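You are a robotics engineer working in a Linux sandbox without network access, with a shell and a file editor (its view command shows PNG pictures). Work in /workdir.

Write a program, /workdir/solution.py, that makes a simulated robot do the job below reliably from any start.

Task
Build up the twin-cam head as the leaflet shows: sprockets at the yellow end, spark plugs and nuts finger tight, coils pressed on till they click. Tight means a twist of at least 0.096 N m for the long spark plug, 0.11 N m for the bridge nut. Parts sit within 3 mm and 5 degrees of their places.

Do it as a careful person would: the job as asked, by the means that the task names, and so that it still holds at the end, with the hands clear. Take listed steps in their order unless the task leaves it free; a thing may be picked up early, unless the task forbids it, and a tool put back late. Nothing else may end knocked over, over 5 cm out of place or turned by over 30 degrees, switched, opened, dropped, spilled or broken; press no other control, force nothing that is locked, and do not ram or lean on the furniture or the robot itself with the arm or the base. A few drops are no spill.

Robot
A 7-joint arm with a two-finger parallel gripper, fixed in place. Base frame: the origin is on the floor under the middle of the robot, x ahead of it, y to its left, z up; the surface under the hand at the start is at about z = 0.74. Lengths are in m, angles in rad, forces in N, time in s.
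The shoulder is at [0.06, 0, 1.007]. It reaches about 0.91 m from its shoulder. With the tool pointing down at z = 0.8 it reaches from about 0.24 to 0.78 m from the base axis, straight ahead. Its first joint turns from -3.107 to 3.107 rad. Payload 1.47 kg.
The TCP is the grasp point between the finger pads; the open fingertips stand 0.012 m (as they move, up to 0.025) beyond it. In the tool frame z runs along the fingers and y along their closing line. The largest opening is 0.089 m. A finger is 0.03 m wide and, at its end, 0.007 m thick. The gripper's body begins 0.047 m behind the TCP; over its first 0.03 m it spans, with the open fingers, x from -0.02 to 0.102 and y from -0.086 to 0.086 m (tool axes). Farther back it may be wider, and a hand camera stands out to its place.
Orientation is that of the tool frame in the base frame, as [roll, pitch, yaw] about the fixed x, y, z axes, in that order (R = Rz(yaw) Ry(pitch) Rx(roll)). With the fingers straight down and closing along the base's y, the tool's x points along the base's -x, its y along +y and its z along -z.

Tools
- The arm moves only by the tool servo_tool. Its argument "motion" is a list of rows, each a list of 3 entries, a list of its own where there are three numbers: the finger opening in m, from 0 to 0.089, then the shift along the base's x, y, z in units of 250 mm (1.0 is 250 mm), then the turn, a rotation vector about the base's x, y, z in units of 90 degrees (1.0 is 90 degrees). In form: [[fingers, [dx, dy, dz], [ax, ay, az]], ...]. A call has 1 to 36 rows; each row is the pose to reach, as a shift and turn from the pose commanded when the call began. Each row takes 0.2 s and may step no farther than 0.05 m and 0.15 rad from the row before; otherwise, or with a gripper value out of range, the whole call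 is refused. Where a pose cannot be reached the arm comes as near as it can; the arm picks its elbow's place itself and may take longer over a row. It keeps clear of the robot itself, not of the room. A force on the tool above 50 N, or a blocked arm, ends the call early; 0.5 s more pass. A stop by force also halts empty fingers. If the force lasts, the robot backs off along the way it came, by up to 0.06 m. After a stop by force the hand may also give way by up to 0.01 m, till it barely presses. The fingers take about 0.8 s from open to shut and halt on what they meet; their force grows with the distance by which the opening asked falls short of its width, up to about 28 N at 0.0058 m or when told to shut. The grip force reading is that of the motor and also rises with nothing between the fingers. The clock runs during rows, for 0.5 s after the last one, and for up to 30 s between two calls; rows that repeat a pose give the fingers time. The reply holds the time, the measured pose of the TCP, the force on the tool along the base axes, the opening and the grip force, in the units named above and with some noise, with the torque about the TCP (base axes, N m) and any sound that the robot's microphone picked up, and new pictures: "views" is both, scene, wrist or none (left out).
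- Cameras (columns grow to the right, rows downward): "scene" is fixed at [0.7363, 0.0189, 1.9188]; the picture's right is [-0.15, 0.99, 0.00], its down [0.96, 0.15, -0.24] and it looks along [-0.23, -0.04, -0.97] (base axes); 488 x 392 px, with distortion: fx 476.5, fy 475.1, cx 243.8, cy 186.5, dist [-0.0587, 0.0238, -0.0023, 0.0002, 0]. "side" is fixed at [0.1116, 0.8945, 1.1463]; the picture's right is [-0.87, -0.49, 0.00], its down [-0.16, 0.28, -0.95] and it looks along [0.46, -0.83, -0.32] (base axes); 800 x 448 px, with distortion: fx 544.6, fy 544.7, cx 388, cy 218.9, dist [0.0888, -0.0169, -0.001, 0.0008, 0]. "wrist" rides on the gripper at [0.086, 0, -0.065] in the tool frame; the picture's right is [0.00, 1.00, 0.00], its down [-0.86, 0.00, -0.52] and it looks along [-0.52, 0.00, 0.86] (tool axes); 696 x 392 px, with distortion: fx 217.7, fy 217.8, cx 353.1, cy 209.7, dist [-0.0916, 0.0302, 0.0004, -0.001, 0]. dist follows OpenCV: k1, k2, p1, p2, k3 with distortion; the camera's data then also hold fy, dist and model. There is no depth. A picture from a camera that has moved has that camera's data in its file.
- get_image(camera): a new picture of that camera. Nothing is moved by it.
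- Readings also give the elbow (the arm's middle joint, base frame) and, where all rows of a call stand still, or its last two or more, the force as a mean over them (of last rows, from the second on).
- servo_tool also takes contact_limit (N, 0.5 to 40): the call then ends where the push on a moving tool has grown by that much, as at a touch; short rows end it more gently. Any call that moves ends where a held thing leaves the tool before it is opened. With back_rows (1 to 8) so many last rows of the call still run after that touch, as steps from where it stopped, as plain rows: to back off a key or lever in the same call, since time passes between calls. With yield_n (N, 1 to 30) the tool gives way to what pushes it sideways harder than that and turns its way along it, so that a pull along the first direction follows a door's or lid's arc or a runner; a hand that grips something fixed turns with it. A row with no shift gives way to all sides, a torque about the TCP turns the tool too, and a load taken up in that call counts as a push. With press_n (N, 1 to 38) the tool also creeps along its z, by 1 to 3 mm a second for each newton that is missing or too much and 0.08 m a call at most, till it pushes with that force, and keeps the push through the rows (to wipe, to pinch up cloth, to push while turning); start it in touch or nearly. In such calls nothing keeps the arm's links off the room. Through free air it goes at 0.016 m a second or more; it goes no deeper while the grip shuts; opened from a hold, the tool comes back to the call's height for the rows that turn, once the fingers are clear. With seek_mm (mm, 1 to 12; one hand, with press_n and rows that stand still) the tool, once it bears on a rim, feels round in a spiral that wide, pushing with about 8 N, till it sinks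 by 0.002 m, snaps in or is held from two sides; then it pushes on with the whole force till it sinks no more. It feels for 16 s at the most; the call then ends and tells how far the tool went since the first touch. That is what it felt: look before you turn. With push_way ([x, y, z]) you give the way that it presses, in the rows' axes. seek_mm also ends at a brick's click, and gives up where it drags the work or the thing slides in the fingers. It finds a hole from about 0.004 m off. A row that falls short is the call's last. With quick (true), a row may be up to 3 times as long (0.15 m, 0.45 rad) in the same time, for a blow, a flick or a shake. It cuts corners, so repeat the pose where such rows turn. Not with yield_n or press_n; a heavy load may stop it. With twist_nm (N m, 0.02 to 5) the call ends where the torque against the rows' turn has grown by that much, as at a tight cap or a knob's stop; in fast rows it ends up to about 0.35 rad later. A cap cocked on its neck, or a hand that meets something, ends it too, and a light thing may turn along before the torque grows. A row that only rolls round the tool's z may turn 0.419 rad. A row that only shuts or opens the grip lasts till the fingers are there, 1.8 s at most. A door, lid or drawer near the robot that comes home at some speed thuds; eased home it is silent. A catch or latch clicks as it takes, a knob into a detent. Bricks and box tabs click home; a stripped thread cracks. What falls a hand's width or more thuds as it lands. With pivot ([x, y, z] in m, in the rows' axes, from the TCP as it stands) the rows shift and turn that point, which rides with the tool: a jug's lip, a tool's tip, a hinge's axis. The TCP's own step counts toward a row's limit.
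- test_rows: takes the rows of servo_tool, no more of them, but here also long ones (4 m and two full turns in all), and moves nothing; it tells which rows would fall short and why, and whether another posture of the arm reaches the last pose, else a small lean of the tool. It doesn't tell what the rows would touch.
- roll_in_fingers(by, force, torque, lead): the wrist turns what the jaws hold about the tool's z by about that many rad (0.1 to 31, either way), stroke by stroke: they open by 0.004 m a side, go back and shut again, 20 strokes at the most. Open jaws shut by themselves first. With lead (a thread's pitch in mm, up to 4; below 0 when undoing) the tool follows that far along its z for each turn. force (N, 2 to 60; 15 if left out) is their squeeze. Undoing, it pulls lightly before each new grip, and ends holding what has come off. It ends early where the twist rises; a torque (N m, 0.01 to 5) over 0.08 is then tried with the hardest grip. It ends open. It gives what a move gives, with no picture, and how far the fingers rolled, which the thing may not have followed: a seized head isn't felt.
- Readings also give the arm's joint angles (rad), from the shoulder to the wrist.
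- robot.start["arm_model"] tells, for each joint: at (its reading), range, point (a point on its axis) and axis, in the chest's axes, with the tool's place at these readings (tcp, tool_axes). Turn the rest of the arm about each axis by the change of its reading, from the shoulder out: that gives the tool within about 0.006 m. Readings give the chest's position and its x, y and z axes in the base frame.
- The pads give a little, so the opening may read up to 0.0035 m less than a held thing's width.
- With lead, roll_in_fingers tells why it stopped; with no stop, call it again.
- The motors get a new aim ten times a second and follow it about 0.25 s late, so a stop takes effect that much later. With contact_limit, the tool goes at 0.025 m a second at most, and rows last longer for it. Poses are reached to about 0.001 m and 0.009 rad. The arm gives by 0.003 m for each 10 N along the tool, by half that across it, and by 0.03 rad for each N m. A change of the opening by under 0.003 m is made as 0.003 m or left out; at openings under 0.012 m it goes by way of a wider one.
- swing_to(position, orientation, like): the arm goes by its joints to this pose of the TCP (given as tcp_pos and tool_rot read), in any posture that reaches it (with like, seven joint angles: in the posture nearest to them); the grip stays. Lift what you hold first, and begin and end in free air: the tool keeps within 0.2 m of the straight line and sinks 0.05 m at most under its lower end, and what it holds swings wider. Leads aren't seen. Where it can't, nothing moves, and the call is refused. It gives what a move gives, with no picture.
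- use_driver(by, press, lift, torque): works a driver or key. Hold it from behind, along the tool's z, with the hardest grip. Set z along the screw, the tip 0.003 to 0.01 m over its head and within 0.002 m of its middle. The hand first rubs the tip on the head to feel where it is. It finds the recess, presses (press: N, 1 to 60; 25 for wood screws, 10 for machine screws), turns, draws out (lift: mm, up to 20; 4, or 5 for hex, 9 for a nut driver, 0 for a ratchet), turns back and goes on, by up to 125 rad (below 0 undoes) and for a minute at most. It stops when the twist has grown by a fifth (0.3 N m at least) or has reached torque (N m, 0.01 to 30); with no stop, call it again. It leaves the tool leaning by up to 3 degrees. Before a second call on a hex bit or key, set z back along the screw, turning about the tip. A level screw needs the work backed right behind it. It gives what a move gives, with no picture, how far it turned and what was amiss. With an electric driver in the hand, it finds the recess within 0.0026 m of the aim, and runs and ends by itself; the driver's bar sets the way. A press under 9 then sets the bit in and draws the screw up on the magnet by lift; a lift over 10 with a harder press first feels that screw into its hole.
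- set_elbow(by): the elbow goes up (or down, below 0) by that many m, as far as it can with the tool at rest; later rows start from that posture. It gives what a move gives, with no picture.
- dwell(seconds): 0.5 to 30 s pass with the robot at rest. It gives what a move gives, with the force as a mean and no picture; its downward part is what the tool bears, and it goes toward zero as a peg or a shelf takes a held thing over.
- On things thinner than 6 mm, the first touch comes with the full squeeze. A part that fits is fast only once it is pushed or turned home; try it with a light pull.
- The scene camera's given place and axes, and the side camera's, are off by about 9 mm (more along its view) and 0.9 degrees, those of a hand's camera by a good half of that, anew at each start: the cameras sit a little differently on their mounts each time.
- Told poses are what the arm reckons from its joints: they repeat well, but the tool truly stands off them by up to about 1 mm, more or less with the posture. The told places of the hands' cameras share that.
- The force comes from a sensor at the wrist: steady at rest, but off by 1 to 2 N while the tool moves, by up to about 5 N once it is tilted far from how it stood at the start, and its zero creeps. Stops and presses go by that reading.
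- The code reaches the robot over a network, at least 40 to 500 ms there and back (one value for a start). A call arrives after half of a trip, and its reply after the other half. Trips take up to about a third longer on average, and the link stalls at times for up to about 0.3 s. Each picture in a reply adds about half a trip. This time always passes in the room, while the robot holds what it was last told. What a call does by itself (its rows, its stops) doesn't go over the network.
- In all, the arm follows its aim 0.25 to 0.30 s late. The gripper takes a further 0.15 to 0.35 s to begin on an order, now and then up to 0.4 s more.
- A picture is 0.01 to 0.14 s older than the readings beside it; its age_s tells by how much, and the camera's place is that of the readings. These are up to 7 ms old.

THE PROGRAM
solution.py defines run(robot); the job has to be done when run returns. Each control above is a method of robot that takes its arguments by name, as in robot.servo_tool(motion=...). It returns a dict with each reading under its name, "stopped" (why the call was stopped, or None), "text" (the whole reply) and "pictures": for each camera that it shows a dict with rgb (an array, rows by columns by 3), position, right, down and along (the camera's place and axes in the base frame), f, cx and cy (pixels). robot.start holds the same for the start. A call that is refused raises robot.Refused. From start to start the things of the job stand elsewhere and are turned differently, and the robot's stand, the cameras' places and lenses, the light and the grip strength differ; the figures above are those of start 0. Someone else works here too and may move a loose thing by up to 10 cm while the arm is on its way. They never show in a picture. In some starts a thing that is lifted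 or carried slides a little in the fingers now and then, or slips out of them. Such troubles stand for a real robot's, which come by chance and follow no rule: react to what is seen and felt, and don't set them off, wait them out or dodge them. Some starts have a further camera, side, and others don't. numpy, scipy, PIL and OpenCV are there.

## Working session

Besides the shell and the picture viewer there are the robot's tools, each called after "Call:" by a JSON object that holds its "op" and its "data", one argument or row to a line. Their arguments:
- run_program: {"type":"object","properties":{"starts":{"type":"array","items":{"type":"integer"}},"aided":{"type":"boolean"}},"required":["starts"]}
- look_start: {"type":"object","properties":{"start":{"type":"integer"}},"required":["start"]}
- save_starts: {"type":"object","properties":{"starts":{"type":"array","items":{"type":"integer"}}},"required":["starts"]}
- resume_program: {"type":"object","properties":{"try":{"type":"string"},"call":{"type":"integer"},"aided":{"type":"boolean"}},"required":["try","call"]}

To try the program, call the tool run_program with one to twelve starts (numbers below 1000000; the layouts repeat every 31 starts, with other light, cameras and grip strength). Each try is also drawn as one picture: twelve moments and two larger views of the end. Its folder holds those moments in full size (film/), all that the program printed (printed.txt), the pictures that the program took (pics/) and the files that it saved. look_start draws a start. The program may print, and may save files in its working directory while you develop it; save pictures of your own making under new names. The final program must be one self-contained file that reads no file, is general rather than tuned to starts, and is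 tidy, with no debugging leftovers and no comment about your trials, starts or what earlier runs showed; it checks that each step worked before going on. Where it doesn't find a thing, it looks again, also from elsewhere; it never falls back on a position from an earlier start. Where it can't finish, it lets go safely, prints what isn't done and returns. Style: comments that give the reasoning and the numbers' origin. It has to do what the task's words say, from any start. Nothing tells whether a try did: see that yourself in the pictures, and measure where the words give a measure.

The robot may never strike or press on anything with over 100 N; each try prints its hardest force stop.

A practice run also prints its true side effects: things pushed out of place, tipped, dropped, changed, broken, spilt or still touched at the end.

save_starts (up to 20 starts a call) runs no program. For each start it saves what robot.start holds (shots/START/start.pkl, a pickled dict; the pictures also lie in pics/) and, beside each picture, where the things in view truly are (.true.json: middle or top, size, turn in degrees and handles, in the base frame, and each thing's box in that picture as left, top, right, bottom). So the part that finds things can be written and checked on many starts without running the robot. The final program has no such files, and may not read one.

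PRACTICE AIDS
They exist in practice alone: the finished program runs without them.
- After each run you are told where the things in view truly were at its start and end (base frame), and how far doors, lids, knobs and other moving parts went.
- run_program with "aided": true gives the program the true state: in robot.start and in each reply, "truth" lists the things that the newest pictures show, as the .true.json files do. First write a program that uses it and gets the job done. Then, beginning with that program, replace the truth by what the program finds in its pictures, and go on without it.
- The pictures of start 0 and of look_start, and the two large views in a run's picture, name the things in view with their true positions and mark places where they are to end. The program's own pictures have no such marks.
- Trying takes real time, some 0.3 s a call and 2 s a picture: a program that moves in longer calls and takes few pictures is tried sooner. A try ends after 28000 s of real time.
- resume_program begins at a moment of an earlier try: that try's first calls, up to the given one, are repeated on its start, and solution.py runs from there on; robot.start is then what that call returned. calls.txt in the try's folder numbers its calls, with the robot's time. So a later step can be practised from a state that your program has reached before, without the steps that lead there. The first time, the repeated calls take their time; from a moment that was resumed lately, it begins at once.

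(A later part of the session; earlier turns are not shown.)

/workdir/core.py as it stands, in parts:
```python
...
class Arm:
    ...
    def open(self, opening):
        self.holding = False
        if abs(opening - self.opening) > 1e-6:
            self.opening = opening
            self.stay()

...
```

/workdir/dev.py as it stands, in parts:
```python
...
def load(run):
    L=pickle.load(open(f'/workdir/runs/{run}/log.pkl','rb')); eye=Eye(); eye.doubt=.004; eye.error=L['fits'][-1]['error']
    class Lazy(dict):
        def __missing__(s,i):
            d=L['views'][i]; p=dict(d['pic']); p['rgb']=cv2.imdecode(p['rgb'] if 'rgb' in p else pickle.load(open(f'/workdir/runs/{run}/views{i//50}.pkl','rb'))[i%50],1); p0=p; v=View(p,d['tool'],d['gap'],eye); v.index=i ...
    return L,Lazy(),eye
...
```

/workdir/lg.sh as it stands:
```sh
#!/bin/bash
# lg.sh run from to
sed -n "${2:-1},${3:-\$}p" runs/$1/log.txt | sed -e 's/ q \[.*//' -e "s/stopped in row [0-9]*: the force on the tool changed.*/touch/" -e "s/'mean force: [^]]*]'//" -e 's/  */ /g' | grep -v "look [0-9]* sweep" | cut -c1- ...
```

```bash
cd /workdir && cat src/g_job.py
```

```text
# ---------------------------------------------------------------- the job

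class Builder(Planner):
    def __init__(self, arm):
        super().__init__(arm)
        self.held = self.grip = None        # the thing keeps the pose that it was taken from
        self.lost = None                    # as it was last seen

    def choose(self, seat):
        """The thing to go for: one that lies on the head, else the nearest that can go straight to the seat."""
        if not self.loose(seat.part) and not self.search(seat.part):
            raise Missing(f"no {seat.part.name} is to be seen")
        things = sorted(self.loose(seat.part), key=lambda thing: apart(thing.pose, self.head.pose @ seat.pose))
        for suits in (self.is_over_head, lambda thing: self.mounting_grip(thing, seat),
                      lambda thing: any(self.picks(thing, grips_for(thing))), lambda thing: True):
            for thing in filter(suits, things):
                return thing
        return None

    def take(self, thing, grip, views):
        arm, opening = self.arm, (grip.width + grip.spare) * MM
        self.travel(thing.pose @ grip.tool @ shift(z=-60), opening)
        view = arm.look()
        thing.tried.append(thing.pose @ grip.tool)
        if self.matched(thing, thing, [view], 3)[0] > 0.3:
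            thing.pose = self.matched(thing, thing, views + [view], 2)[1].pose
        elif len(thing.tried) == 1 and not thing.kind.stances:
            raise Trouble(f"the {thing.kind.name} has been moved")
        tool = thing.pose @ grip.tool
        arm.move(tool @ shift(z=-45), speed=0.1)
        if arm.feel(tool):
            if apply(inv(arm.tool), tool[:3, 3])[2] > 0.0015:
                raise Trouble(f"the fingers touched something beside the {thing.kind.name}")
            grip = replace(grip, tool=grip.tool @ shift(z=-2))      # they only brushed what it lies on
            tool = thing.pose @ grip.tool
        arm.settle(tool)
        arm.shut()
        gap = arm.gap / MM
        if abs(gap - grip.width) > 3:
            arm.open(opening)
            raise Gone(thing) if gap < 4 else Trouble(f"the fingers shut to {gap:.0f} mm on the {thing.kind.name}")
        self.things.remove(thing)
        self.hold(thing, grip)
        # What has slid while it was drawn out may still stick in its rack, and would drag that along.
        self.check_grip(arm.move(*climb(tool, tool[2, 3] + 0.014 + self.depth_in_holder(tool)), speed=0.15, look=True))
        if thing.part is PLUG and arm.gap / MM < gap - 1:
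            raise Trouble("the spark plug has slid down to its terminal")

    def depth_in_holder(self, tool):
        """In a rack or cradle the held thing lies below their tops."""
        return np.clip(self.sunk(apply(tool, self.carried), self.relief()), 0, 0.045)

    def hold(self, thing, grip):
        self.held, self.grip = thing, grip
        slides = (0, PLUG_SLIDE) if thing.part is PLUG else (0,)
        self.carried = np.vstack([apply(inv(grip.tool) @ shift(z=-mm), thing.part.hull) for mm in slides])

    def let_go(self, by, T):
        thing = self.held
        thing.kind, thing.pose = FALLEN[thing.part], T
        self.things.append(thing)
        self.held = self.carried = None
        self.arm.open(min(self.arm.gap + by * MM, OPEN))
        return thing

    def put_down(self, goal):
        tool = goal @ self.grip.tool
        self.carry(raised(tool, 12 + self.depth_in_holder(tool) / MM))
        self.arm.feel(raised(tool, -4), force=4)
        self.let_go(self.grip.spare, goal)
        self.arm.back_off()

    def shove(self, thing):
        arm, path = self.arm, self.way_to_shove(thing)
        if path is None:
            thing.refusals += 1
            raise Trouble(f"there is no way to take the {thing.kind.name}")
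        thing.tried.append(path[0])
        self.travel(path[0] @ shift(z=-60), 0.0)
        if not arm.feel(path[0]):
            arm.feel(path[-1], force=8)
            thing.kind, thing.pose = FALLEN[thing.part], pose((arm.tool - path[0])[:3, 3]) @ thing.pose
        arm.move(arm.tool @ shift(z=-60), speed=0.08)
        arm.back_off()

    def check_grip(self, view):
        """Things may slide between the pads: downward, round the closing line, and a camshaft round its length.

        One picture tells that to about 2 mm and 3 degrees, unless the fingers hide too much; the rest is left to the touch."""
        tool, kind = self.arm.tool, FALLEN[self.held.part]
        if kind.part in (PLUG, TAPPET, NUT):
            return
        pads, T = tool @ shift(z=TIP - 8), tool @ inv(self.grip.tool)
        rolls = kind.part in CAMSHAFTS and self.grip.mounts
        guesses = [raised(T, -mm) for mm in range(-5, 31 if kind.part is COIL else 11, 5)]
        guesses += [pads @ turn(Y, angle * DEG) @ inv(pads) @ T for angle in both(6, 12)]
        guesses += [T @ turn(X, angle * DEG) for angle in both(25) * rolls]
        _, unmoved = fit(kind, T, [view], loose=(0.7, 0.5, 0.7, 0, 1, 0), axes=pads, start=2)
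        found, share = max((fit(kind, guess, [view], loose=(3, 0.5, 3, 8 * rolls, 5, 0), axes=pads, start=5)
                            for guess in guesses), key=lambda result: result[1])
        is_clearly_better = share > max(unmoved + (0.04 if rolls else 0.2), 0.55)
        if is_clearly_better and (apart(found, T) > 0.002 or norm(spin(found, T)) > 3 * DEG):
            self.hold(self.held, replace(self.grip, tool=inv(found) @ tool))

    def insert(self, seat):
        """Lowers the held thing onto its seat by touch; where it stops on a rim, the hand feels round for the way in."""
        arm, T = self.arm, self.way_onto(seat, self.grip)
        if T is None:
            raise Trouble("there is no room for the hand at the seat")
        self.check_grip(self.carry(raised(T @ self.grip.tool, seat.entry + 10)))
        goal = T @ self.grip.tool
        arm.move(raised(goal, seat.entry + 6), speed=0.08)
        arm.feel(raised(goal, seat.entry + 3), raised(goal, -6))
        if arm.tool[2, 3] - goal[2, 3] > min(2, seat.entry / 2) * MM:
            arm.stay(2, press_n=8, seek_mm=4, push_way=[0, 0, -1])
            arm.feel(raised(arm.tool, -6 - (arm.tool[2, 3] - goal[2, 3]) / MM))
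        height = (arm.tool[2, 3] - goal[2, 3]) / MM
        if not -5 < height < max(2.5, seat.entry / 2):
            arm.move(raised(arm.tool, seat.entry + 12 - height), speed=0.08)
            raise Trouble(f"the {seat.part.name} stops {height:.0f} mm from its seat")
        if seat.part is NUT:        # it sits loosely on the stud's tip till its thread has caught
            self.held.rolled = np.clip(2.6 - twist(arm.tool), 0.2, 2)
            arm.send(arm.rows_along([arm.tool @ turn(Z, self.held.rolled)], 0.1)[1:], arm.tool, press_n=3)
        felt = arm.tool @ inv(self.grip.tool)
        self.let_go(seat.release, pose((*felt[:2, 3], T[2, 3]), Z * heading(T))).seat = seat

    def bring(self, seat):
        """Puts a thing on the seat or, if it lies badly for that, turns it or lays it handier."""
        thing = self.choose(seat)
        if thing is None:           # the search found it in a seat
            return
        views = self.locate(thing)
        if thing.seat:
            return
        grip = self.mounting_grip(thing, seat)
        if grip:
            self.take(thing, grip, views)
            return self.insert(seat)
        grip, goal = self.moving_grip(thing, seat)
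        if grip:
            self.take(thing, grip, views)
            return self.put_down(goal)
        self.shove(thing)

    def free_sector(self, thing, centre, gap, offsets, needed):
        """The longest stroke round the centre that meets nothing: the hand's offset from it, and the twists at both ends.

        Beside a sprocket the fingers' corners pass only if the nut sits off their middle. The lightest touch would
        turn the camshaft, so the margin is the widest that leaves the angle needed."""
        twists, solids = np.arange(-152, 153, 4) * DEG, self.obstacles(thing)
        rooms = np.array([[self.room(centre @ turn(Z, a - twist(centre)) @ shift(x=offset), gap, solids)[0] for a in twists]
                          for offset in offsets])
        for margin in np.arange(2, -1.1, -0.5) * MM:
            strokes = [(offset, low, high) for offset, clear in zip(offsets, rooms > margin)
                       for low, high in twists[np.flatnonzero(np.diff(np.r_[0, clear, 0])).reshape(-1, 2) - (0, 1)]
                       if high - low > needed * DEG]
            if strokes:
                return max(strokes, key=lambda s: s[2] - s[1] - abs(s[1] + s[2]) / 200 - abs(s[0]) / 15)
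        raise Trouble("there is no room to turn the fingers")

    def screw(self, thing):
        """Runs a plug or nut down its thread in long strokes; the last 2 rad are rolled slowly, till the twist is reached."""
        arm, grip = self.arm, grips_for(Thing(thing.part, pose()))[0]
        torque, turns = THREADS[thing.part]
        length, gap = 2 * np.pi * turns, grip.width + 6
        top = pose((*thing.pose[:2, 3], (self.head.pose @ thing.seat.pose @ grip.tool)[2, 3])) @ DOWN

        def at(angle, rolled, offset=0):
            return raised(top, -min(rolled, length) * PITCH / (2 * np.pi)) @ turn(Z, angle - twist(top)) @ shift(x=offset)

        # From flat to flat it is 60 degrees; after a shorter stroke the shutting pads turn a nut the rest of the way.
        sectors = [self.free_sector(thing, at(0, length), gap, *wish) for wish in (((0,), 46), ((0, 5, -5), 70))]
        start = at(np.mean(sectors[0][1:]), thing.rolled)
        if apart(arm.tool, start) > 0.005 or arm.tool[2, 2] > -0.995:
            arm.back_off()
            self.travel(raised(start, 50), (gap + 2) * MM)
            if arm.feel(start):
                raise Trouble(f"the fingers touched something beside the {thing.kind.name}")
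        origin = arm.tool
        while thing.rolled < 1.7 * length:
            is_quick = thing.rolled < length - 2.7
            offset, low, high = sectors[int(is_quick)]
            now = twist(origin)
            first = low + (now - low) % (np.pi / 3)     # the pads meet a nut's flats again
            if high - first < 0.7:
                first = low
            stroke = np.clip(high - first, 0.12, length - 2 - thing.rolled if is_quick else 9)
            back = [at(a, thing.rolled, offset) for a in np.linspace(now, first, int(abs(now - first) / 0.4) + 2)[1:]]
            poses, openings = [origin] + back + back[-1:], [gap * MM] * (len(back) + 2)
            if is_quick:
                ahead = [at(first + a, thing.rolled + a, offset) for a in np.linspace(0, stroke, int(stroke / 0.4) + 2)]
                stopped = arm.send(poses + ahead + ahead[-1:], origin, openings + [0] * (len(ahead) + 1), quick=True)
                # The thread now holds the hand, so what it misses its pose by is not sag, and must not be made up for.
                origin, thing.rolled = ahead[-1], thing.rolled + stroke
                # The arm gives by 0.15 mm for each N across it, so the push along the closing line tells how far it is off.
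                top[:3, 3] += origin[:3, 1] * (origin[:3, 1] @ arm.reply["wrist_force"]) * 0.15 * MM / 2
            else:
                arm.send(poses, origin, openings, quick=True)
                stopped = arm.call("roll_in_fingers", by=float(stroke if stroke < 2.7 else 12), lead=PITCH, torque=torque)
                origin, arm.opening = arm.tool, arm.gap
                thing.rolled += float(arm.reply.get("fingers rolled", 0))
                if stopped and "torque" in stopped:
                    thing.pose = raised(self.head.pose @ thing.seat.pose, -turns * PITCH)
                    return
            if arm.gap < 0.007:
                raise Gone(thing)
            if stopped and is_quick:
                raise Trouble(stopped)
        raise Trouble("the thread does not come tight")

    def line_up(self, coil):
        """Turns the coil on its plug, by the flats of its head, till the connector points the right way.

        Pictures tell its yaw only to 4 degrees, but it comes out of the pads true to 1, so it is turned at least once."""
        arm, goal = self.arm, self.head.pose @ coil.seat.pose
        for _ in range(4):
            views = [self.look_at(apply(goal, 0.03 * Z), goal[:3, :3] @ way, 0.17) for way in ((0.6, 0.5, 1), (0.6, -0.5, 1))]
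            share, found = self.matched(Thing(STANDING_COIL, coil.pose), coil, views, 4)
            if share < 0.3:
                return self.confirm(coil)
            self.adopt(coil, found, views)
            off = wrapped(heading(coil.pose) - heading(goal))
            if coil.is_squared and abs(off) < 6 * DEG:
                return
            # Pads that meet its corners would not turn it, so they have to meet its flats.
            tools = [goal @ turn(Z, off) @ grip.tool for grip in grips_for(coil) if grip.cost == 0]
            strokes = [(tool, tool @ turn(Z, np.clip(twist(tool) + off, -2.6, 2.6) - twist(tool))) for tool in tools]
            tool, end = min(strokes, key=lambda stroke: max(abs(twist(T)) for T in stroke))
            self.travel(raised(tool, 45), 0.046)
            if arm.feel(tool):
                raise Trouble("the fingers touched the coil's top")
            arm.open(0.0)
            arm.move(*arc(arm.tool, end))
            arm.settle(end)
            coil.pose, coil.is_squared = arm.tool @ inv(tool) @ goal @ turn(Z, off), True
            arm.open(0.046)
            arm.back_off()
        raise Trouble("the coil does not line up")

    def press_on(self, coil):
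        """Presses the coil home with the shut fingertips, no harder than it takes: pads on its sides would slide."""
        arm = self.arm
        top = pose(apply(self.head.pose @ coil.seat.pose, (47 + TIP) * MM * Z), Z * bearing(coil.pose)) @ DOWN
        self.travel(raised(top, 30), 0.0)
        arm.feel(raised(top, -6))
        arm.heard = ""
        for force in (15, 23, 31, 38):
            arm.stay(6, press_n=force)
            coil.has_clicked = "snap" in arm.heard or "click" in arm.heard
            if coil.has_clicked:
                return arm.back_off()
        raise Trouble("the coil does not click")

    def turn_by_sprocket(self, cam, angle):
        """Pinches the sprocket's top 6 mm and leans the hand round with it, within the 18 degrees between nut and bridge."""
        arm, axle = self.arm, self.head.pose @ cam.seat.pose
        pinch = min((shift(x=115, z=SPROCKET - 6 + TIP) @ turn(Z, a * DEG) @ DOWN for a in both(90)), key=lambda T: abs(twist(axle @ T)))
        leans = np.copysign(5 * DEG, cam.seat.pose[1, 3]) + np.linspace(-0.5, 0.5, 9) * np.clip(angle, -18 * DEG, 18 * DEG)
        path = [axle @ turn(X, lean) @ pinch for lean in leans]
        self.travel(path[0] @ shift(z=-30), 0.013)
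        if not arm.feel(path[0]):
            arm.open(0.0)
            arm.move(*path[1:])
            arm.open(0.013)
        arm.back_off()

    def level_lobes(self, cam):
        """A camshaft turns freely. If its lobes' noses no longer lie level, which pictures tell to a degree, it is turned back."""
        goal = self.head.pose @ cam.seat.pose
        guesses = [Thing(cam.kind, goal @ turn(X, a * DEG)) for a in [0] + both(12, 24, 36)]
        for _ in range(6):
            views = [self.look_at(apply(goal, 0.045 * end * X), goal[:3, :3] @ (0.8 * end, side, 1), 0.15)
                     for end, side in ((-1, -0.4), (-1, 0.4), (1, 0.4), (1, -0.4))]
            _, found = max((self.matched(guess, cam, views, 3, (2, 1, 1, 10, 0, 0)) for guess in guesses), key=lambda match: match[0])
            angle = spin(found.pose, goal) @ goal[:3, 0]
            if abs(angle) < 3.2 * DEG:
                return
            self.turn_by_sprocket(cam, angle)
        raise Trouble(f"the lobes of the {cam.kind.name} do not lie level")

    def confirm(self, thing):
        """Looks whether a thing that was let go on its seat sits there, the right way up."""
        seat = thing.seat
        views = [self.look_over()] + self.look_round(thing, (90,))
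        share, found = self.matched(thing, thing, views, 4, (2, 2, 3, 0, 0, 1))
        if thing.part is TAPPET:
            found.pose = turned_to_shim(found.pose, views)
        if thing.part in CAMSHAFTS:
            found.pose = turned_to_sprocket(found.pose, views)
        if share < 0.4 or not self.sits(found, seat):
            thing.seat = None
            self.examine(thing, views)
            if thing.seat is not seat:
                raise Trouble(f"the {thing.kind.name} does not sit")
        return views[0]

    def finish(self, thing):
        if thing.part in THREADS:
            self.screw(thing)
        self.arm.back_off()
        if thing.part is COIL:
            self.line_up(thing)
            if not thing.has_clicked:
                self.press_on(thing)
                self.line_up(thing)
        self.overview = self.look_over() if thing.part in (PLUG, NUT, COIL) else self.confirm(thing)

    def free_hand(self):
        """After trouble: a thing that is still held goes back to where it came from, and the hand draws clear."""
        arm = self.arm
        if self.held and arm.holding:
            return self.put_down(self.held.pose)
        if self.held:
            self.lost = Thing(FALLEN[self.held.part], arm.tool @ inv(self.grip.tool))
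            self.held = self.carried = None
        if arm.opening == 0:
            arm.open(min(arm.gap + 0.008, OPEN))
        if not self.is_clear([arm.tool], 0.015):
            arm.back_off()

    def fill(self, seat):
        """Tries till the seat is filled. What goes missing is looked for at once, as it may lie in the way."""
        went_well = True
        for _ in range(20):
            try:
                if not went_well:
                    self.free_hand()
                went_well = True
                if self.lost:
                    lost, self.lost = self.lost, None
                    self.search(lost.part, lost)
                if not self.on(seat):
                    self.bring(seat)
                if self.on(seat):
                    return self.finish(self.on(seat))
            except Trouble as trouble:
                print(f"{seat.part.name}: {trouble}")
                went_well = False
                if isinstance(trouble, Gone):
                    self.things.remove(trouble.thing)
                    self.lost = trouble.thing
        raise Trouble(f"giving up on the {seat.part.name}")

    def withdraw(self):
        """Lets go of whatever is held, no higher than on what is beneath it, and takes the hand up."""
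        with suppress(Trouble):
            self.free_hand()
        with suppress(Trouble):
            if self.held and self.arm.holding:
                self.arm.feel(raised(self.arm.tool, (self.table - self.arm.tool[2, 3]) / MM), force=4)
                self.let_go(10, self.arm.tool @ inv(self.grip.tool))
        with suppress(Trouble):
            self.arm.rise(self.table + 0.3)


def run(robot):
    builder = Builder(Arm(robot))
    undone = [seat.part.name for seat in SEATS] + ["levelling the cam lobes"]
    try:
        builder.survey()
        builder.overview = builder.look_over()
        for seat in SEATS:
            builder.fill(seat)
            undone.pop(0)
        for seat in SEATS:
            if seat.part in CAMSHAFTS:
                builder.level_lobes(builder.on(seat))
        undone.pop(0)
    except Exception as reason:         # whatever went wrong, the hand has to end safe
        print(reason)
    builder.withdraw()
    print("Not done: " + ", ".join(undone) if undone else "The head is built up.")
```

```bash
cd /workdir && cat > ver.py <<'E'
"""last truth sighting of tappets on head (aided runs)"""
import sys,pickle,numpy as np
for run in sys.argv[1:]:
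    L=pickle.load(open(f'/workdir/runs/{run}/log.pkl','rb')); seen={}
    for i,v in enumerate(L['views']):
        for t in v['truth'] or []:
            p=t.get('middle')
            if p and ('tappet' in t['name'] and abs(p[2]-.819)<.002 or 'nut' in t['name'] and p[2]>.87): seen[(t['name'][-6:],round(p[0],2),round(p[1]/.012))]=(i,p,t['tilt'])
    print(run,len(L['views']),[(k[0][-3:],v[0],v[1][2],v[2]) for k,v in seen.items()])
E
python3 ver.py 031_start45 031_start50 031_start48 031_start41; n=$(grep -n "fell short 698" runs/031_start48/log.txt | cut -d: -f1); ./lg.sh 031_start48 $((n-12)) $((n+75)) | grep -v "look\|fit"
```

```text
031_start45 231 []
031_start50 206 []
031_start48 287 []
031_start41 260 []
 found F_TAPPET [0.7318 0.0492 0.755 ] z[ 0.18 -0.98 0.06] x[-0.36 -0.12 -0.93] 0.71
>> take F_TAPPET [0.7318 0.0492 0.755 ] z[ 0.18 -0.98 0.06] x[-0.36 -0.12 -0.93] hand[-0.08 0.44 -0.9 ] twist 82 mounts False 687
 stop move 698 [0.7408, 0.0153, 0.8203] F [-0.1, 0.1, 0.0] g 0.0376 None ['out of reach, approached as far as the arm can: row 2 (row 2: the arm is stretched; short by 0.01 m and 0.087 rad)']
!! TROUBLE take the arm fell short 698
>> free_hand 698
>> examine F_TAPPET [0.7318 0.0492 0.7553] z[ 0.17 -0.98 0.07] x[-0.49 -0.14 -0.86] 707
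 found F_TAPPET [0.732 0.0488 0.7561] z[ 0.19 -0.98 0.08] x[-0.28 -0.13 -0.95] 0.65
>> take F_TAPPET [0.732 0.0488 0.7561] z[ 0.19 -0.98 0.08] x[-0.28 -0.13 -0.95] hand[-0.08 0.42 -0.9 ] twist 81 mounts False 720
 stop move 731 [0.7416, 0.0136, 0.8241] F [-0.1, 0.5, 0.5] g 0.0376 None ['out of reach, approached as far as the arm can: row 1 (row 1: the arm is stretched; short by 0.005 m and 0.052 rad)']
!! TROUBLE take the arm fell short 731
>> free_hand 731
>> examine F_TAPPET [0.7319 0.0488 0.756 ] z[ 0.19 -0.98 0.07] x[-0.49 -0.16 -0.86] 741
 found F_TAPPET [0.7315 0.0494 0.7549] z[ 0.18 -0.98 0.04] x[-0.38 -0.1 -0.92] 0.66
>> take F_TAPPET [0.7315 0.0494 0.7549] z[ 0.18 -0.98 0.04] x[-0.38 -0.1 -0.92] hand[-0.08 0.46 -0.88] twist -98 mounts False 749
 stop move 760 [0.7405, 0.0132, 0.8224] F [-0.3, 0.6, 0.6] g 0.0376 None ['out of reach, approached as far as the arm can: row 1 (row 1: the arm is stretched; short by 0.004 m and 0.035 rad)']
!! TROUBLE take the arm fell short 760
>> free_hand 760
>> examine F_TAPPET [0.7313 0.0497 0.7545] z[ 0.17 -0.99 -0.01] x[-0.55 -0.08 -0.83] 770
 found F_TAPPET [0.7316 0.0497 0.7549] z[ 0.17 -0.99 0. ] x[-0.69 -0.12 -0.71] 0.7
>> take F_TAPPET [0.7316 0.0497 0.7549] z[ 0.17 -0.99 0. ] x[-0.69 -0.12 -0.71] hand[ 0. -0. -1.] twist 85 mounts False 778
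 stop feel 789 [0.7183, 0.0458, 0.8227] F [0.6, 0.5, 1.8] g 0.0381 touch
!! TROUBLE take the fingers touched something beside the tappet 789
>> free_hand 789
>> examine F_TAPPET [0.7316 0.0499 0.755 ] z[ 0.16 -0.99 -0.02] x[-0.52 -0.07 -0.85] 801
 found F_TAPPET [0.7315 0.0499 0.7548] z[ 0.17 -0.99 0. ] x[-0.64 -0.11 -0.76] 0.68
```

```bash
cd /workdir && cat src/d_arm.py; cat src/f_grips.py
```

```text
# ---------------------------------------------------------------- the arm

SHOULDER = np.array([0.06, 0.0, 1.007])
UPPER_ARM, FOREARM, REACH = 0.298, 0.351, 0.91      # lengths are from the robot's arm model
WRIST_BEHIND, WRIST_BESIDE = 0.247, 0.076           # from the TCP and the tool's axis
EASY_TWIST, FULL_TWIST = 152, 173                   # degrees; near the last joint's end at 175 the elbow swings out
CAMERA = pose((0.0865, 0, -0.065), Y * -31.1 * DEG) @ turn(Z, np.pi / 2)      # in the tool frame


def outward(T):
    return unit((T[:3, 3] - SHOULDER) * (1, 1, 0))


def bearing(T):
    return np.arctan2(T[1, 3] - SHOULDER[1], T[0, 3] - SHOULDER[0])


def twist(T):
    """About the last joint's angle: 0 with the camera on the side away from the robot."""
    ahead = unit(np.cross(T[:3, 2], np.cross(Z, outward(T))))
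    return np.arctan2(-T[:3, 1] @ ahead, T[:3, 0] @ ahead)


def wrist(T):
    """From the shoulder to the wrist joint."""
    return T[:3, 3] - SHOULDER - WRIST_BEHIND * T[:3, 2] + WRIST_BESIDE * unit(np.cross(np.cross(Z, outward(T)), T[:3, 2]))


def overreach(T):
    """1 if the pose is too far out, -1 if the elbow would fold back toward the post behind the robot, else 0."""
    x, y, z = apply(inv(T), SHOULDER)       # at full stretch the wrist joint lies on the shoulder's side of the hand
    if np.hypot(z + WRIST_BEHIND, np.hypot(x, y) - WRIST_BESIDE) > UPPER_ARM + FOREARM - 0.011:
        return 1
    span = wrist(T)
    return -int(span @ outward(T) < 0.1 + 0.5 * max(span[2], 0))


def posture(T):
    """Joint angles with the elbow straight above the line from shoulder to wrist (law of cosines)."""
    span, out = wrist(T), outward(T)
    length, slope = norm(span), np.arctan2(span @ out, span[2])
    at_shoulder, at_wrist = (np.arccos(np.clip((a * a + length ** 2 - b * b) / (2 * a * length), -1, 1))
                             for a, b in ((UPPER_ARM, FOREARM), (FOREARM, UPPER_ARM)))
    second, fourth = slope - at_shoulder - 0.177, at_shoulder + at_wrist + 0.4      # both links are cranked
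    sixth = np.arctan2(T[:3, 2] @ out, T[2, 2]) % (2 * np.pi) - second - fourth
    return [float(q) for q in (np.arctan2(span[1], span[0]), second, 0, fourth, 0, sixth, twist(T))]


def arm_points(T):
    """Points along the underside of the wrist joint and the forearm, which come low when the hand leans outward."""
    second = posture(T)[1] + 0.177
    elbow = UPPER_ARM * (np.sin(second) * outward(T) + np.cos(second) * Z)
    beside = np.cross(Z, outward(T))
    return np.vstack([SHOULDER + np.linspace(wrist(T), elbow, 8) + offset
                      for offset in (-0.055 * Z, 0.07 * beside - 0.03 * Z, -0.07 * beside - 0.03 * Z)])


def in_reach(T, most_twist=EASY_TWIST):
    """A sideways lean uses up some of the last joint's range.

    To bend the wrist far backward, the arm winds its other joints up to their ends."""
    sideways = np.arcsin(abs(T[:3, 2] @ np.cross(Z, outward(T))))
    return overreach(T) == 0 and abs(twist(T)) + sideways < most_twist * DEG and posture(T)[5] > -0.4


def within_reach(T):
    """The pose, drawn in or out no more than the reach asks."""
    for _ in range(60):
        if not overreach(T):
            break
        T = pose(-0.005 * overreach(T) * outward(T)) @ T
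    return T


def climb(T, height):
    """Waypoints from T up to a height, as straight as the reach allows."""
    path = [T]
    while path[-1][2, 3] < height - 1e-6:
        path.append(within_reach(raised(path[-1], min(40, (height - path[-1][2, 3]) / MM))))
    return path


def about_base(angle):
    return pose(SHOULDER) @ turn(Z, angle) @ pose(-SHOULDER)


def untwisted(T):
    """The pose with the first and the last joint at 0."""
    return about_base(-bearing(T)) @ T @ turn(Z, -twist(T))


def blend(A, B, share, first_joint):
    """A pose between A and B as the joints pass it, which is never across the last joint's end."""
    return (about_base(first_joint) @ between(untwisted(A), untwisted(B), share)
            @ turn(Z, twist(A) + share * (twist(B) - twist(A))))


def arc(A, B):
    """Waypoints from A to B, round the base."""
    steps = apart(A, B) / 0.035, abs(twist(B) - twist(A)) / 0.25, norm(spin(untwisted(A), untwisted(B))) / 0.12
    return [blend(A, B, s, bearing(A) + s * (bearing(B) - bearing(A))) for s in np.linspace(0, 1, int(max(steps)) + 2)[1:]]


class Arm:
    """The robot's controls, with poses as matrices. Rows are steps from the measured pose, which takes out sag."""

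    def __init__(self, robot):
        self.robot, self.eye = robot, Eye()
        self.opening = OPEN         # as asked for
        self.holding = False
        self.heard = ""
        self.note(robot.start)

    def note(self, reply):
        self.reply, self.gap = reply, reply["finger_gap"]
        self.tool = pose(reply["tcp_pos"], Rotation.from_euler("xyz", reply["tool_rot"]).as_rotvec())
        self.heard += "".join(line for line in reply["text"].splitlines() if line.startswith("heard"))
        if self.holding and (self.gap < 0.004 or "left the tool" in reply["text"]):
            self.holding = False
            raise Trouble("it slipped out of the fingers")
        return reply["stopped"]

    def call(self, control, **arguments):
        """Returns why the call was stopped, if it was."""
        try:
            return self.note(getattr(self.robot, control)(**arguments))
        except self.robot.Refused as refusal:
            raise Short(str(refusal)) from None

    def send(self, poses, origin, openings=None, **options):
        openings = openings or [self.opening] * len(poses)
        rows = [[float(opening), ((T[:3, 3] - origin[:3, 3]) / 0.25).tolist(), (spin(origin, T) / (np.pi / 2)).tolist()]
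                for opening, T in zip(openings, poses)]
        self.opening = openings[-1]
        return self.call("servo_tool", motion=rows, **options)

    def stay(self, rows=1, **options):
        return self.send([self.tool] * rows, self.tool, **options)

    def rows_along(self, waypoints, speed):
        poses = [self.tool]
        for target in waypoints:
            start = poses[-1]
            count = int(max(apart(start, target) / (0.2 * speed), norm(spin(start, target)) / 0.13)) + 1
            poses += [between(start, target, i / count) for i in range(1, count + 1)]
        return poses

    def move(self, *waypoints, speed=0.2, look=False):
        """Goes through free air; anything that ends it early is trouble. May return a picture from the end."""
        poses = self.rows_along(waypoints, speed) + [waypoints[-1]]
        for i in range(0, len(poses) - 1, 22):
            views = "wrist" if look and i + 23 >= len(poses) else "none"
            stopped = self.send(poses[i + 1:i + 23], poses[i], views=views)
            if stopped:
                raise Trouble(stopped)
            if "out of reach" in self.reply["text"]:
                raise Short("the arm fell short")
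        return self.view() if look else None

    def rise(self, height):
        """Goes up. A wrist that has wandered to a joint's end does not follow rows, and is unwound by a swing."""
        path = climb(self.tool, height)
        if len(path) > 1:
            try:
                self.move(*path[1:])
            except Short:
                self.swing(path[-1])

    def back_off(self):
        """Draws the fingers back along themselves, and then up."""
        clear = within_reach(self.tool @ shift(z=-30))
        with suppress(Short):
            self.move(*climb(clear, self.tool[2, 3] + 0.07), speed=0.12)

    def settle(self, target):
        """Goes to the pose and takes out what the arm misses it by."""
        for _ in range(3):
            if apart(self.tool, target) < 0.0003 and norm(spin(self.tool, target)) < 0.004:
                break
            self.move(target, speed=0.08)

    def feel(self, *waypoints, force=5):
        """Creeps along the waypoints; tells whether it touched something on the way.

        Steel meeting steel gives a blow of about 2 N for each mm/s."""
        poses = self.rows_along(waypoints, 0.018)
        return bool(self.send(poses[:0:-(1 + len(poses) // 36)][::-1], self.tool, contact_limit=force))

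    def swing(self, target):
        """Goes by the joints, into the upright elbow posture: a long run of rows lets the elbow wander."""
        where = dict(position=target[:3, 3].tolist(), orientation=Rotation.from_matrix(target[:3, :3]).as_euler("xyz").tolist())
        for wish in (dict(like=posture(target)), {}):
            with suppress(Short):
                stopped = self.call("swing_to", **where, **wish)
                if stopped:
                    raise Trouble(stopped)
                return
        self.move(*arc(self.tool, target))

    def open(self, opening):
        self.holding = False
        if abs(opening - self.opening) > 1e-6:
            self.opening = opening
            self.stay()

    def shut(self):
        self.open(0.0)
        self.holding = self.gap > 0.004

    def view(self):
        return View(self.reply["pictures"]["wrist"], self.tool, self.gap, self.eye)

    def look(self):
        self.stay(views="wrist")
        return self.view()


# ---------------------------------------------------------------- grips

SLOPES = {INLET: 6, EXHAUST: 6, COIL: 3, PLUG: -4.5}       # degrees, lying on the table: one end is thicker


@dataclass
class Grip:
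    tool: np.ndarray        # in the thing's frame
    width: float            # mm between the pads
    spare: float            # mm by which the fingers stand wider on their way down
    cost: float
    mounts: bool            # fit to mount the thing with; the others only serve to turn it or lay it handier


def grips_for(thing):
    """The ways to hold a thing. Leaning the hand reaches farther or clears a neighbour, and so costs a little."""
    level = inv(thing.pose) @ thing.level
    right_way_up = level[2, 2] > 0.9

    def family(point, width, yaws, pitches=(0,), rolls=(0,), depth=0, off=0, spare=10, cost=0.0, mounts=False, frame=level):
        """The fingertips' middle comes to the point, then goes on by depth, and by off toward the camera's side."""
        return [Grip(frame @ shift(*point) @ turn(Z, yaw * DEG) @ DOWN @ turn(X, roll * DEG) @ shift(z=depth)
                     @ turn(Y, pitch * DEG) @ shift(x=off, z=-TIP), width, spare,
                     cost + abs(pitch - pitches[0]) / 30 + abs(roll) / 20, mounts)
                for yaw, pitch, roll in product(yaws, pitches, rolls)]

    part, ends, leans = thing.part, (0, 180), (0, 15, -15, 30, -30)
    if part in (TAPPET, NUT):               # one that has rolled against a wall can still be pinched by the fingers' edge
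        width, half, edge_off = (27, 13, 9) if part is TAPPET else (15, 6 if thing.stands else 7, 12)
        pinches = []
        for pitch, off in product((0, 15, 30, 45, 56, -6, -13, -22, -32, -42), (edge_off, 0, -edge_off)):
            # The fingers' lowest corner has to clear the table.
            height = max(-half / 4, 1.8 - half + (15 - off * np.sign(pitch)) * np.sin(abs(pitch) * DEG))
            if height < (half - 3 if thing.stands else half / 4):
                pinches += family((0, 0, height), width, ROUND, (pitch,), off=off, spare=9 if thing.stands else 14,
                                  cost=4 + abs(pitch) / 30 + height / half)
    if part is TAPPET and thing.stands:     # 12 mm of it stay above the deck
        return (family((0, 0, 3.5), 28, ROUND, mounts=right_way_up) + family((0, 0, 1), 28, ROUND, leans + (22,))
                + family((0, 0, -1), 28, ROUND, (38, 45, 52, 58), off=6, cost=1.3)
                + family((0, 0, 6), 28, ROUND, spare=6, cost=3) + pinches)
    if part is TAPPET:                      # across its round, or else by its ends, only to get it into the open
        return (family((0, 0, 0), 28, ends, leans + (45,), leans, depth=4) + family((0, 0, 0), 26, (90, -90), leans)
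                + pinches)
    if part is NUT and thing.stands:        # to turn it over, near the fingers' corner that ends lowest
        return family((0, 0, -1), 14, ROUND, mounts=right_way_up) + pinches + [
            grip for pitch in leans + (45,) for grip in
            family((0, 0, abs(pitch) / 15 - 4), 14 if right_way_up else 16, ROUND, (pitch,), off=np.copysign(10, pitch), cost=0.5 + abs(pitch) / 30)]
    if part is NUT:
        return [grip for off, pitches in ((10, (0, 15, 30)), (-10, (0, -15)), (0, (0,))) for yaws, width in ((ends, 16), ((90, -90), 12))
                for grip in family((0, 0, -4), width, yaws, pitches, (0, 10, -10), off=off)] + pinches
    if part is PLUG and thing.stands:       # by the ceramic
        return (family((0, 0, 1), 11, ROUND, spare=12, mounts=True)
                + family((0, 0, 6), 11, ROUND, leans[1:], spare=12, cost=2, mounts=True))
    if part is BRIDGE and thing.stands:     # on its end, from the side that is to come up
        return family((0, 0, 4), 18, ends, (45, -45, 52, -52), frame=pose())
    if part is BRIDGE:
        middle, width = (1.5 * level[2, 1], 25) if abs(level[2, 2]) < 0.5 else (0, 18)
        return ([grip for x in (0, -20, 20) for grip in
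                 family((x, middle, -1), width, ends, (0, 15, -15, 30), cost=abs(x) / 30, mounts=right_way_up)]
                + [grip for x in [0] + both(25, 45, 68) for grip in
                   family((x, middle, 4), width, ends, leans + (45, -45, 38, -38), cost=abs(x) / 30)]
                # Leaning across it tips it by as much, and it falls back when it is let go.
                + [grip for x in (0, -25, 25) for grip in
                   family((x, middle, 1), width + 2, ends, leans, both(10, 18), spare=12, cost=1.5 + abs(x) / 30)])
    if part in CAMSHAFTS:
        # By the shaft between the middle lobes, where the fingers just fit as long as they stand square to it.
        # Else they take it across the lobes, near its centre of mass, which lies toward the sprocket.
        return (family((0, 0, 0), 18.4, ends, rolls=range(-30, 31, 10), depth=8, spare=34, mounts=True)
                + [grip for x, (spare, depth) in product((22, 40, 58), ((20, 8), (8, 4))) for grip in
                   family((x, 3.5, 0), 37, ends, leans + (38, -38, 45, -45, 52, -52), [0] + both(11, 21), depth, spare=spare,
                          frame=pose(), cost=2.7 - spare / 10 + abs(x - (40 if part is INLET else 22)) / 12)])
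    if thing.stands:                        # a coil: by the flats of its head
        return family((0, 0, 29), 32, ends, leans, spare=12, mounts=True)
    # A lying coil or plug is taken with the hand leaning over its top end, so that it leans as much once the thing stands.
    # Any place along it will do to shift it, the nearer to its centre of mass the better.
    width, places, depth = (21.5, (-20, -14, -27), -1) if part is COIL else (11, (6, 10), -6)
    others = {5: 22, 17: 22, -10: 21.5, -25: 21.5, -40: 21.5} if part is COIL else {12: 11, 24: 11, -12: 18, 34: 11, -38: 15}
    return ([grip for x in places for grip in family((x, 0, 0), width, (180,), (46, 38, 54), leans, depth=depth, spare=12,
                                                     cost=abs(x - places[0]) / 20, mounts=True)]
            + [grip for (rank, x), spare in product(enumerate(others), (12, 6)) for grip in
               family((x, 0, 0), others[x], ends, leans + (45,), leans, depth=2, spare=spare, cost=rank / 2 + (12 - spare) / 2)])


class Planner(Finder):
    """Chooses grips and places for which there is reach and room."""

    def room(self, tool, gap, solids, back=0):
        """The hand's least distance from the solids, at the pose and back along its axis, and how crowded it is."""
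        points = np.vstack([apply(tool, np.vstack(hand_points(round(gap)))), arm_points(tool)])
        if points[:, 2].min() < self.table + 0.001:
            return -1, 0
        points = np.vstack([points - tool[:3, 2] * mm * MM for mm in np.linspace(0, back, 1 + back // 20)])
        gaps = distance(points[points[:, 2] < self.table + 0.3], solids, 0.012)
        return gaps.min(), np.sqrt(np.sum((1 - gaps / 0.012) ** 4)) / 4

    def ranked(self, options, solids, least, back=0, most_twist=EASY_TWIST):
        """Of (cost, tool pose, gap in mm, anything), the last items of those in reach that leave room: the handiest first."""
        queue = [(cost + 0.15 * abs(twist(tool)), i, False) for i, (cost, tool, _, _) in enumerate(options)
                 if all(in_reach(T, most_twist) for T in (tool, raised(tool, 40), tool @ shift(z=-60)))]
        heapq.heapify(queue)
        while queue:
            cost, i, is_checked = heapq.heappop(queue)
            if is_checked:
                yield options[i][3]
                continue
            gap, crowding = self.room(*options[i][1:3], solids, back)
            if gap >= least * MM:
                heapq.heappush(queue, (cost + crowding, i, True))

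    def picks(self, thing, grips, most_twist=EASY_TWIST):
        """The grips that the thing can be taken in where it lies; one like a grip that has been tried comes later."""
        tools = [thing.pose @ grip.tool for grip in grips]
        options = [(grip.cost + sum(apart(tool, T) < 0.01 and norm(spin(tool, T)) < 0.3 for T in thing.tried),
                    tool, grip.width + grip.spare, grip) for grip, tool in zip(grips, tools)]
        return self.ranked(options, self.obstacles(thing) + thing.solids, 1, 60, most_twist)

    def way_onto(self, seat, grip, thing=None):
        """The best of the seat's equal poses for a thing held in this grip."""
        poses = [seat.pose @ turn(Z, angle * DEG) for angle in seat.turns]
        options = [(norm(spin(T, seat.pose)) * (1 if seat.part is COIL else 0), self.head.pose @ T @ grip.tool,
                    grip.width + seat.release, self.head.pose @ T) for T in poses]
        options = [option for option in options if in_reach(raised(option[1], seat.entry + 12))]
        return next(self.ranked(options, self.obstacles(thing), -2.5, back=40), None)

    def mounting_grip(self, thing, seat):
        grips = [grip for grip in grips_for(thing) if grip.mounts]
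        return next((grip for grip in self.picks(thing, grips) if self.way_onto(seat, grip, thing) is not None), None)

    def righting(self, thing, grip):
        """How to hold the thing for setting it down: its pose over the table, and the angle still missing to upright.

        It is turned about the closing line (a camshaft about its length) as far as the hand can lean before it meets
        the table. What is left within about 35 degrees of a rest falls the remaining way by itself. A bridge that
        lies wrong is stood on its end first, where it can be taken across its other faces."""
        part, T = thing.part, inv(thing.level) @ thing.pose
        hinge = X if part in CAMSHAFTS else T[:3, :3] @ grip.tool[:3, 1]
        slope = turn(Y, -SLOPES.get(part, 0) * DEG * (not thing.stands))
        angles = np.arange(-100, 101) * DEG if part not in (PLUG, COIL) else np.zeros(1)
        ups = Rotation.from_rotvec(np.outer(angles, hinge)).as_matrix() @ T[:3, :3]
        missing = np.arccos(np.clip(ups[:, 2, 2], -1, 1)) * (len(angles) > 1)
        if part is BRIDGE and T[2, 2] < 0.5 and not thing.stands:       # on its end it topples from 6 degrees on
            missing = np.where(np.abs(ups[:, 2, 0]) > np.cos(0.6 * DEG), 0, 1 + np.abs(angles))
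        ups = slope[2, :3] @ ups
        hand = apply(grip.tool, np.vstack(hand_points(round(grip.width + grip.spare))))
        lowest = (ups @ part.hull.T).min(1)
        falls = np.maximum(lowest - (ups @ hand.T).min(1) + 0.0015, 0)
        feasible = (falls < 0.003) & (ups @ grip.tool[:3, 2] < -0.48)
        if not feasible.any():
            return None, np.pi
        best = np.argmin(np.where(feasible, missing, 9))
        return raised(slope @ turn(hinge, angles[best]) @ T, (falls[best] - lowest[best]) / MM), missing[best]

    def open_mat(self, but):
        """How far each cell of the plan is from the nearest thing, or from the mat's rim."""
        taken = (widened(np.uint8(~self.mat), 0.02) > 0) | self.plan.under(self.obstacles(but), 0)
        return cv2.distanceTransform(np.uint8(~taken), cv2.DIST_L2, 3) * Plan.CELL

    def way_aside(self, thing, grip, seat):
        """Where to put a thing down: on open mat, near by, clear of all else, and so that it can be taken again."""
        held, missing = self.righting(thing, grip)
        if held is None:
            return None
        solids, free = self.obstacles(thing), self.open_mat(thing)
        facing = heading(held @ grip.tool @ DOWN)
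        yaws = np.arange(-135, 136, 15) * DEG
        turned = np.array([turn(Z, yaw - facing) @ held for yaw in yaws])
        wanted = 0.07 if missing > 0.1 or held[2, 3] > 0.04 else 0.04       # what may topple needs more room
        goals = []
        for radius, angle in product(range(340, 761, 30), range(-66, 67, 3)):
            place = pose(SHOULDER * (1, 1, 0) + self.table * Z, Z * angle * DEG) @ shift(x=radius)
            for yaw, goal in zip(yaws, place @ turned):
                margin = free[self.plan.cells(apply(goal, thing.part.hull[::3]))].min()
                if margin > 0.018:
                    cost = apart(goal, thing.pose) + 2 * abs(radius - 520) * MM + 8 * max(wanted - margin, 0) + abs(yaw) / 50
                    times_there = sum(apart(goal, T) < 0.05 for T in thing.tried + [thing.pose])
                    goals.append((cost + 0.3 * times_there, goal))
        goals.sort(key=lambda goal: goal[0])
        handy = (goal for _, goal in goals
                 if any(self.ranked([(0, goal @ grip.tool, grip.width + grip.spare, True)], solids, 8, back=60)))
        return next((goal for goal in islice(handy, 150) if missing > 0.1 or self.is_good_place(thing, goal, seat)), None)

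    def is_good_place(self, thing, goal, seat):
        """Whether the thing can be taken on from there, even if it comes to lie some 5 mm and 3 degrees off."""
        for x, y, yaw in ((5, 0, 3), (-3, 4, -3), (-3, -4, 0)):
            there = Thing(thing.kind, shift(x, y) @ pose(goal[:3, 3], Z * yaw * DEG) @ pose(-goal[:3, 3]) @ goal)
            is_on_end = there.part is BRIDGE and there.stands
            if not (any(self.picks(there, grips_for(there))) if is_on_end else self.mounting_grip(there, seat)):
                return False
        return True

    def moving_grip(self, thing, seat):
        """A grip to turn the thing upright with or to lay it handier, and the place for that."""
        grips = [replace(grip, cost=grip.cost + self.righting(thing, grip)[1] / (10 * DEG)) for grip in grips_for(thing)]
        for most_twist in (EASY_TWIST, FULL_TWIST):
            for grip in islice(self.picks(thing, grips, most_twist), 6):
                goal = self.way_aside(thing, grip, seat)
                if goal is not None:
                    return grip, goal
        return None, None

    def way_to_shove(self, thing):
        """For a thing too near something else for any grip: the path on which the shut fingers push it toward open mat.

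        They push through its middle, so that it goes about straight; it is looked at again afterwards anyway."""
        solids, free = self.obstacles(thing), np.minimum(self.open_mat(thing), 0.05)
        hull = apply(thing.pose, thing.part.hull)
        middle = np.r_[thing.pose[:2, 3], max(hull[:, 2].min() + 0.003, thing.pose[2, 3] - 0.005)]
        nearest = min(distance(hull, solids).min(), 0) - 0.002
        options = []
        for angle in np.arange(0, 360, 15) * DEG:
            way = turn(Z, angle)[:3, 0]
            lengths = takewhile(lambda s: distance(hull + s * way, solids).min() > nearest, np.arange(1, 13) * 0.01)
            gain, length = max([(0, 0)] + [(np.mean(free[self.plan.cells(hull + s * way)] - free[self.plan.cells(hull)]) - s / 20, s)
                                           for s in lengths])
            for yaw, pitch, roll in product((0, 90, 180, 270), [0] + both(18, 35, 50), [0] + both(20)) if gain > 0.002 else ():
                tool = turn(Z, angle + yaw * DEG) @ DOWN @ turn(X, roll * DEG) @ turn(Y, pitch * DEG)
                tips = apply(tool, np.array(list(product(both(15), both(8), [TIP]))) * MM)
                tool[:3, 3] = middle - tips[tips[:, 2] < tips[:, 2].min() + 0.001].mean(0)
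                fingers = placed(tool, [box((-15, 15), (-11.5, 11.5), (TIP - 42, TIP))])
                behind = next(s for s in np.arange(0.01, 0.3, 0.004) if distance(hull + s * way, fingers).min() > 0.002)
                path = [pose(s * way) @ tool for s in np.linspace(-behind, length + 0.004 - behind, 5)]
                cost = (abs(pitch) + abs(roll)) / 50 - gain / 0.01 + sum(apart(path[0], T) < 0.02 for T in thing.tried)
                options.append((cost, path[0], 0, path))
        for path in self.ranked(options, solids + thing.solids, 1, 60, FULL_TWIST):
            if all(in_reach(T, FULL_TWIST) and self.room(T, 0, solids, back=40)[0] > 0.001 for T in path):
                return path
        return None
```

```bash
cd /workdir && n=$(grep -n "fell short 698" runs/031_start48/log.txt | cut -d: -f1); sed -n "$((n-8)),$((n+110))p" runs/031_start48/log.txt | grep -v "fit\|examine\|locate\|free_hand" | cut -c1-190; python3 - <<'E'
import pickle
L=pickle.load(open('/workdir/runs/031_start45/log.pkl','rb'))
print(L['views'][100]['truth'][:2])
E
```

```text
   found F_TAPPET [0.7318 0.0492 0.755 ] z[ 0.18 -0.98  0.06] x[-0.36 -0.12 -0.93] 0.71
>> take F_TAPPET [0.7318 0.0492 0.755 ] z[ 0.18 -0.98  0.06] x[-0.36 -0.12 -0.93] hand[-0.08  0.44 -0.9 ] twist 82 mounts False 687
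  look 82 take 696 [0.7383 0.0118 0.8274] q [-0.3   1.1   0.39  0.84  0.09  1.37  1.28]
  stop move 698 [0.7408, 0.0153, 0.8203] F [-0.1, 0.1, 0.0] g 0.0376 None ['out of reach, approached as far as the arm can: row 2 (row 2: the arm is stretched; short by 0.01 m and 0.087 rad)
!! TROUBLE take the arm fell short 698
   found F_TAPPET [0.732  0.0488 0.7561] z[ 0.19 -0.98  0.08] x[-0.28 -0.13 -0.95] 0.65
>> take F_TAPPET [0.732  0.0488 0.7561] z[ 0.19 -0.98  0.08] x[-0.28 -0.13 -0.95] hand[-0.08  0.42 -0.9 ] twist 81 mounts False 720
  look 87 take 729 [0.739  0.0132 0.8283] q [-0.13  1.05  0.02  0.86  0.41  1.38  1.14]
  stop move 731 [0.7416, 0.0136, 0.8241] F [-0.1, 0.5, 0.5] g 0.0376 None ['out of reach, approached as far as the arm can: row 1 (row 1: the arm is stretched; short by 0.005 m and 0.052 rad
!! TROUBLE take the arm fell short 731
   found F_TAPPET [0.7315 0.0494 0.7549] z[ 0.18 -0.98  0.04] x[-0.38 -0.1  -0.92] 0.66
>> take F_TAPPET [0.7315 0.0494 0.7549] z[ 0.18 -0.98  0.04] x[-0.38 -0.1  -0.92] hand[-0.08  0.46 -0.88] twist -98 mounts False 749
  look 92 take 758 [0.7385 0.01   0.8262] q [-0.44  1.21  0.78  0.8  -0.25  1.4  -1.74]
  stop move 760 [0.7405, 0.0132, 0.8224] F [-0.3, 0.6, 0.6] g 0.0376 None ['out of reach, approached as far as the arm can: row 1 (row 1: the arm is stretched; short by 0.004 m and 0.035 rad
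!! TROUBLE take the arm fell short 760
   found F_TAPPET [0.7316 0.0497 0.7549] z[ 0.17 -0.99  0.  ] x[-0.69 -0.12 -0.71] 0.7
>> take F_TAPPET [0.7316 0.0497 0.7549] z[ 0.17 -0.99  0.  ] x[-0.69 -0.12 -0.71] hand[ 0. -0. -1.] twist 85 mounts False 778
  look 97 take 786 [0.7314 0.0505 0.8358] q [ 0.04  0.85  0.06  1.16 -0.05  1.13  1.51]
  stop feel 789 [0.7183, 0.0458, 0.8227] F [0.6, 0.5, 1.8] g 0.0381 stopped in row 2: the force on the tool changed by as much as was asked; the commanded pose now lies on the row's line, as
!! TROUBLE take the fingers touched something beside the tappet 789
   found F_TAPPET [0.7315 0.0499 0.7548] z[ 0.17 -0.99  0.  ] x[-0.64 -0.11 -0.76] 0.68
>> take F_TAPPET [0.7315 0.0499 0.7548] z[ 0.17 -0.99  0.  ] x[-0.64 -0.11 -0.76] hand[-0.08  0.49 -0.87] twist 83 mounts False 809
  look 102 take 819 [0.7384 0.0088 0.8242] q [-0.23  1.1   0.19  0.82  0.33  1.4   1.19]
  stop move 820 [0.7413, 0.0131, 0.8184] F [-0.1, 0.5, 0.5] g 0.0385 None ['out of reach, approached as far as the arm can: row 1 (row 1: the arm is stretched; short by 0.008 m and 0.052 rad
!! TROUBLE take the arm fell short 820
   found F_TAPPET [0.7316 0.0498 0.7553] z[ 0.17 -0.99 -0.01] x[-0.82 -0.14 -0.56] 0.72
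>> take F_TAPPET [0.7316 0.0498 0.7553] z[ 0.17 -0.99 -0.01] x[-0.82 -0.14 -0.56] hand[-0.09  0.5  -0.86] twist -98 mounts False 838
  look 107 take 848 [0.738  0.0073 0.8242] q [-0.5   1.25  0.9   0.81 -0.33  1.41 -1.72]
   shut  [0.7307 0.0359 0.7728] gap 0.0279 F [-1.4, -0.5, 6.9] T [-0.09, 0.1, 0.01]  ['mean force: [-1.98, -0.37, 7.03]']
  look 108 take 858 [0.7296 0.0373 0.7827] q [-0.7   1.2   0.97  1.3  -0.38  0.96 -1.74]
>> put_down [ 0.729 -0.035  0.76 ] z[-0.02 -0.33  0.95] 858
  look 109 carry 864 [ 0.7301 -0.0229  0.7895] q [ 0.04  1.12  0.32  0.96 -0.98  1.45 -0.99]
[{'name': 'bucket tappet', 'centre': [0.575, 0.072, 0.819], 'size': [0.028, 0.028, 0.026], 'yaw': -75.0, 'tilt': 0, 'foot_top_z': [0.806, 0.832]}, {'name': 'bucket tappet', 'centre': [0.665, 0.028, 0.819], 'size': [0.028, 0.028, 0.026], 'yaw': -79.0, 'tilt': 0, 'foot_top_z': [0.806, 0.832]}]
```

```bash
cd /workdir && sed -i "s/t.get('middle')/t.get('centre')/" ver.py && python3 ver.py 031_start45 031_start50 031_start48 031_start41; df -h /workdir | tail -1; du -sh runs
```

```text
031_start45 231 [('pet', 230, 0.819, 0), ('pet', 230, 0.819, 0), ('pet', 230, 0.819, 0), ('pet', 230, 0.819, 0), ('pet', 230, 0.819, 0), ('pet', 230, 0.819, 0), ('pet', 230, 0.819, 0), ('pet', 230, 0.819, 0)]
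031_start50 206 [('pet', 205, 0.819, 0), ('pet', 205, 0.819, 0), ('pet', 205, 0.819, 0), ('pet', 205, 0.819, 0), ('pet', 205, 0.819, 0), ('pet', 205, 0.819, 0), ('pet', 205, 0.819, 0), ('pet', 205, 0.819, 0)]
031_start48 287 [('pet', 286, 0.819, 0), ('pet', 286, 0.819, 0), ('pet', 286, 0.819, 0), ('pet', 286, 0.819, 0), ('pet', 286, 0.819, 0), ('pet', 286, 0.819, 0), ('pet', 286, 0.819, 0), ('pet', 286, 0.819, 0)]
031_start41 260 [('pet', 259, 0.819, 0), ('pet', 259, 0.819, 0), ('pet', 259, 0.819, 0), ('pet', 259, 0.819, 0), ('pet', 259, 0.819, 0), ('pet', 259, 0.819, 0), ('pet', 259, 0.819, 0), ('pet', 259, 0.819, 0)]
/dev/vda        252G  9.7G   72G  12% /
8.2G	runs
```

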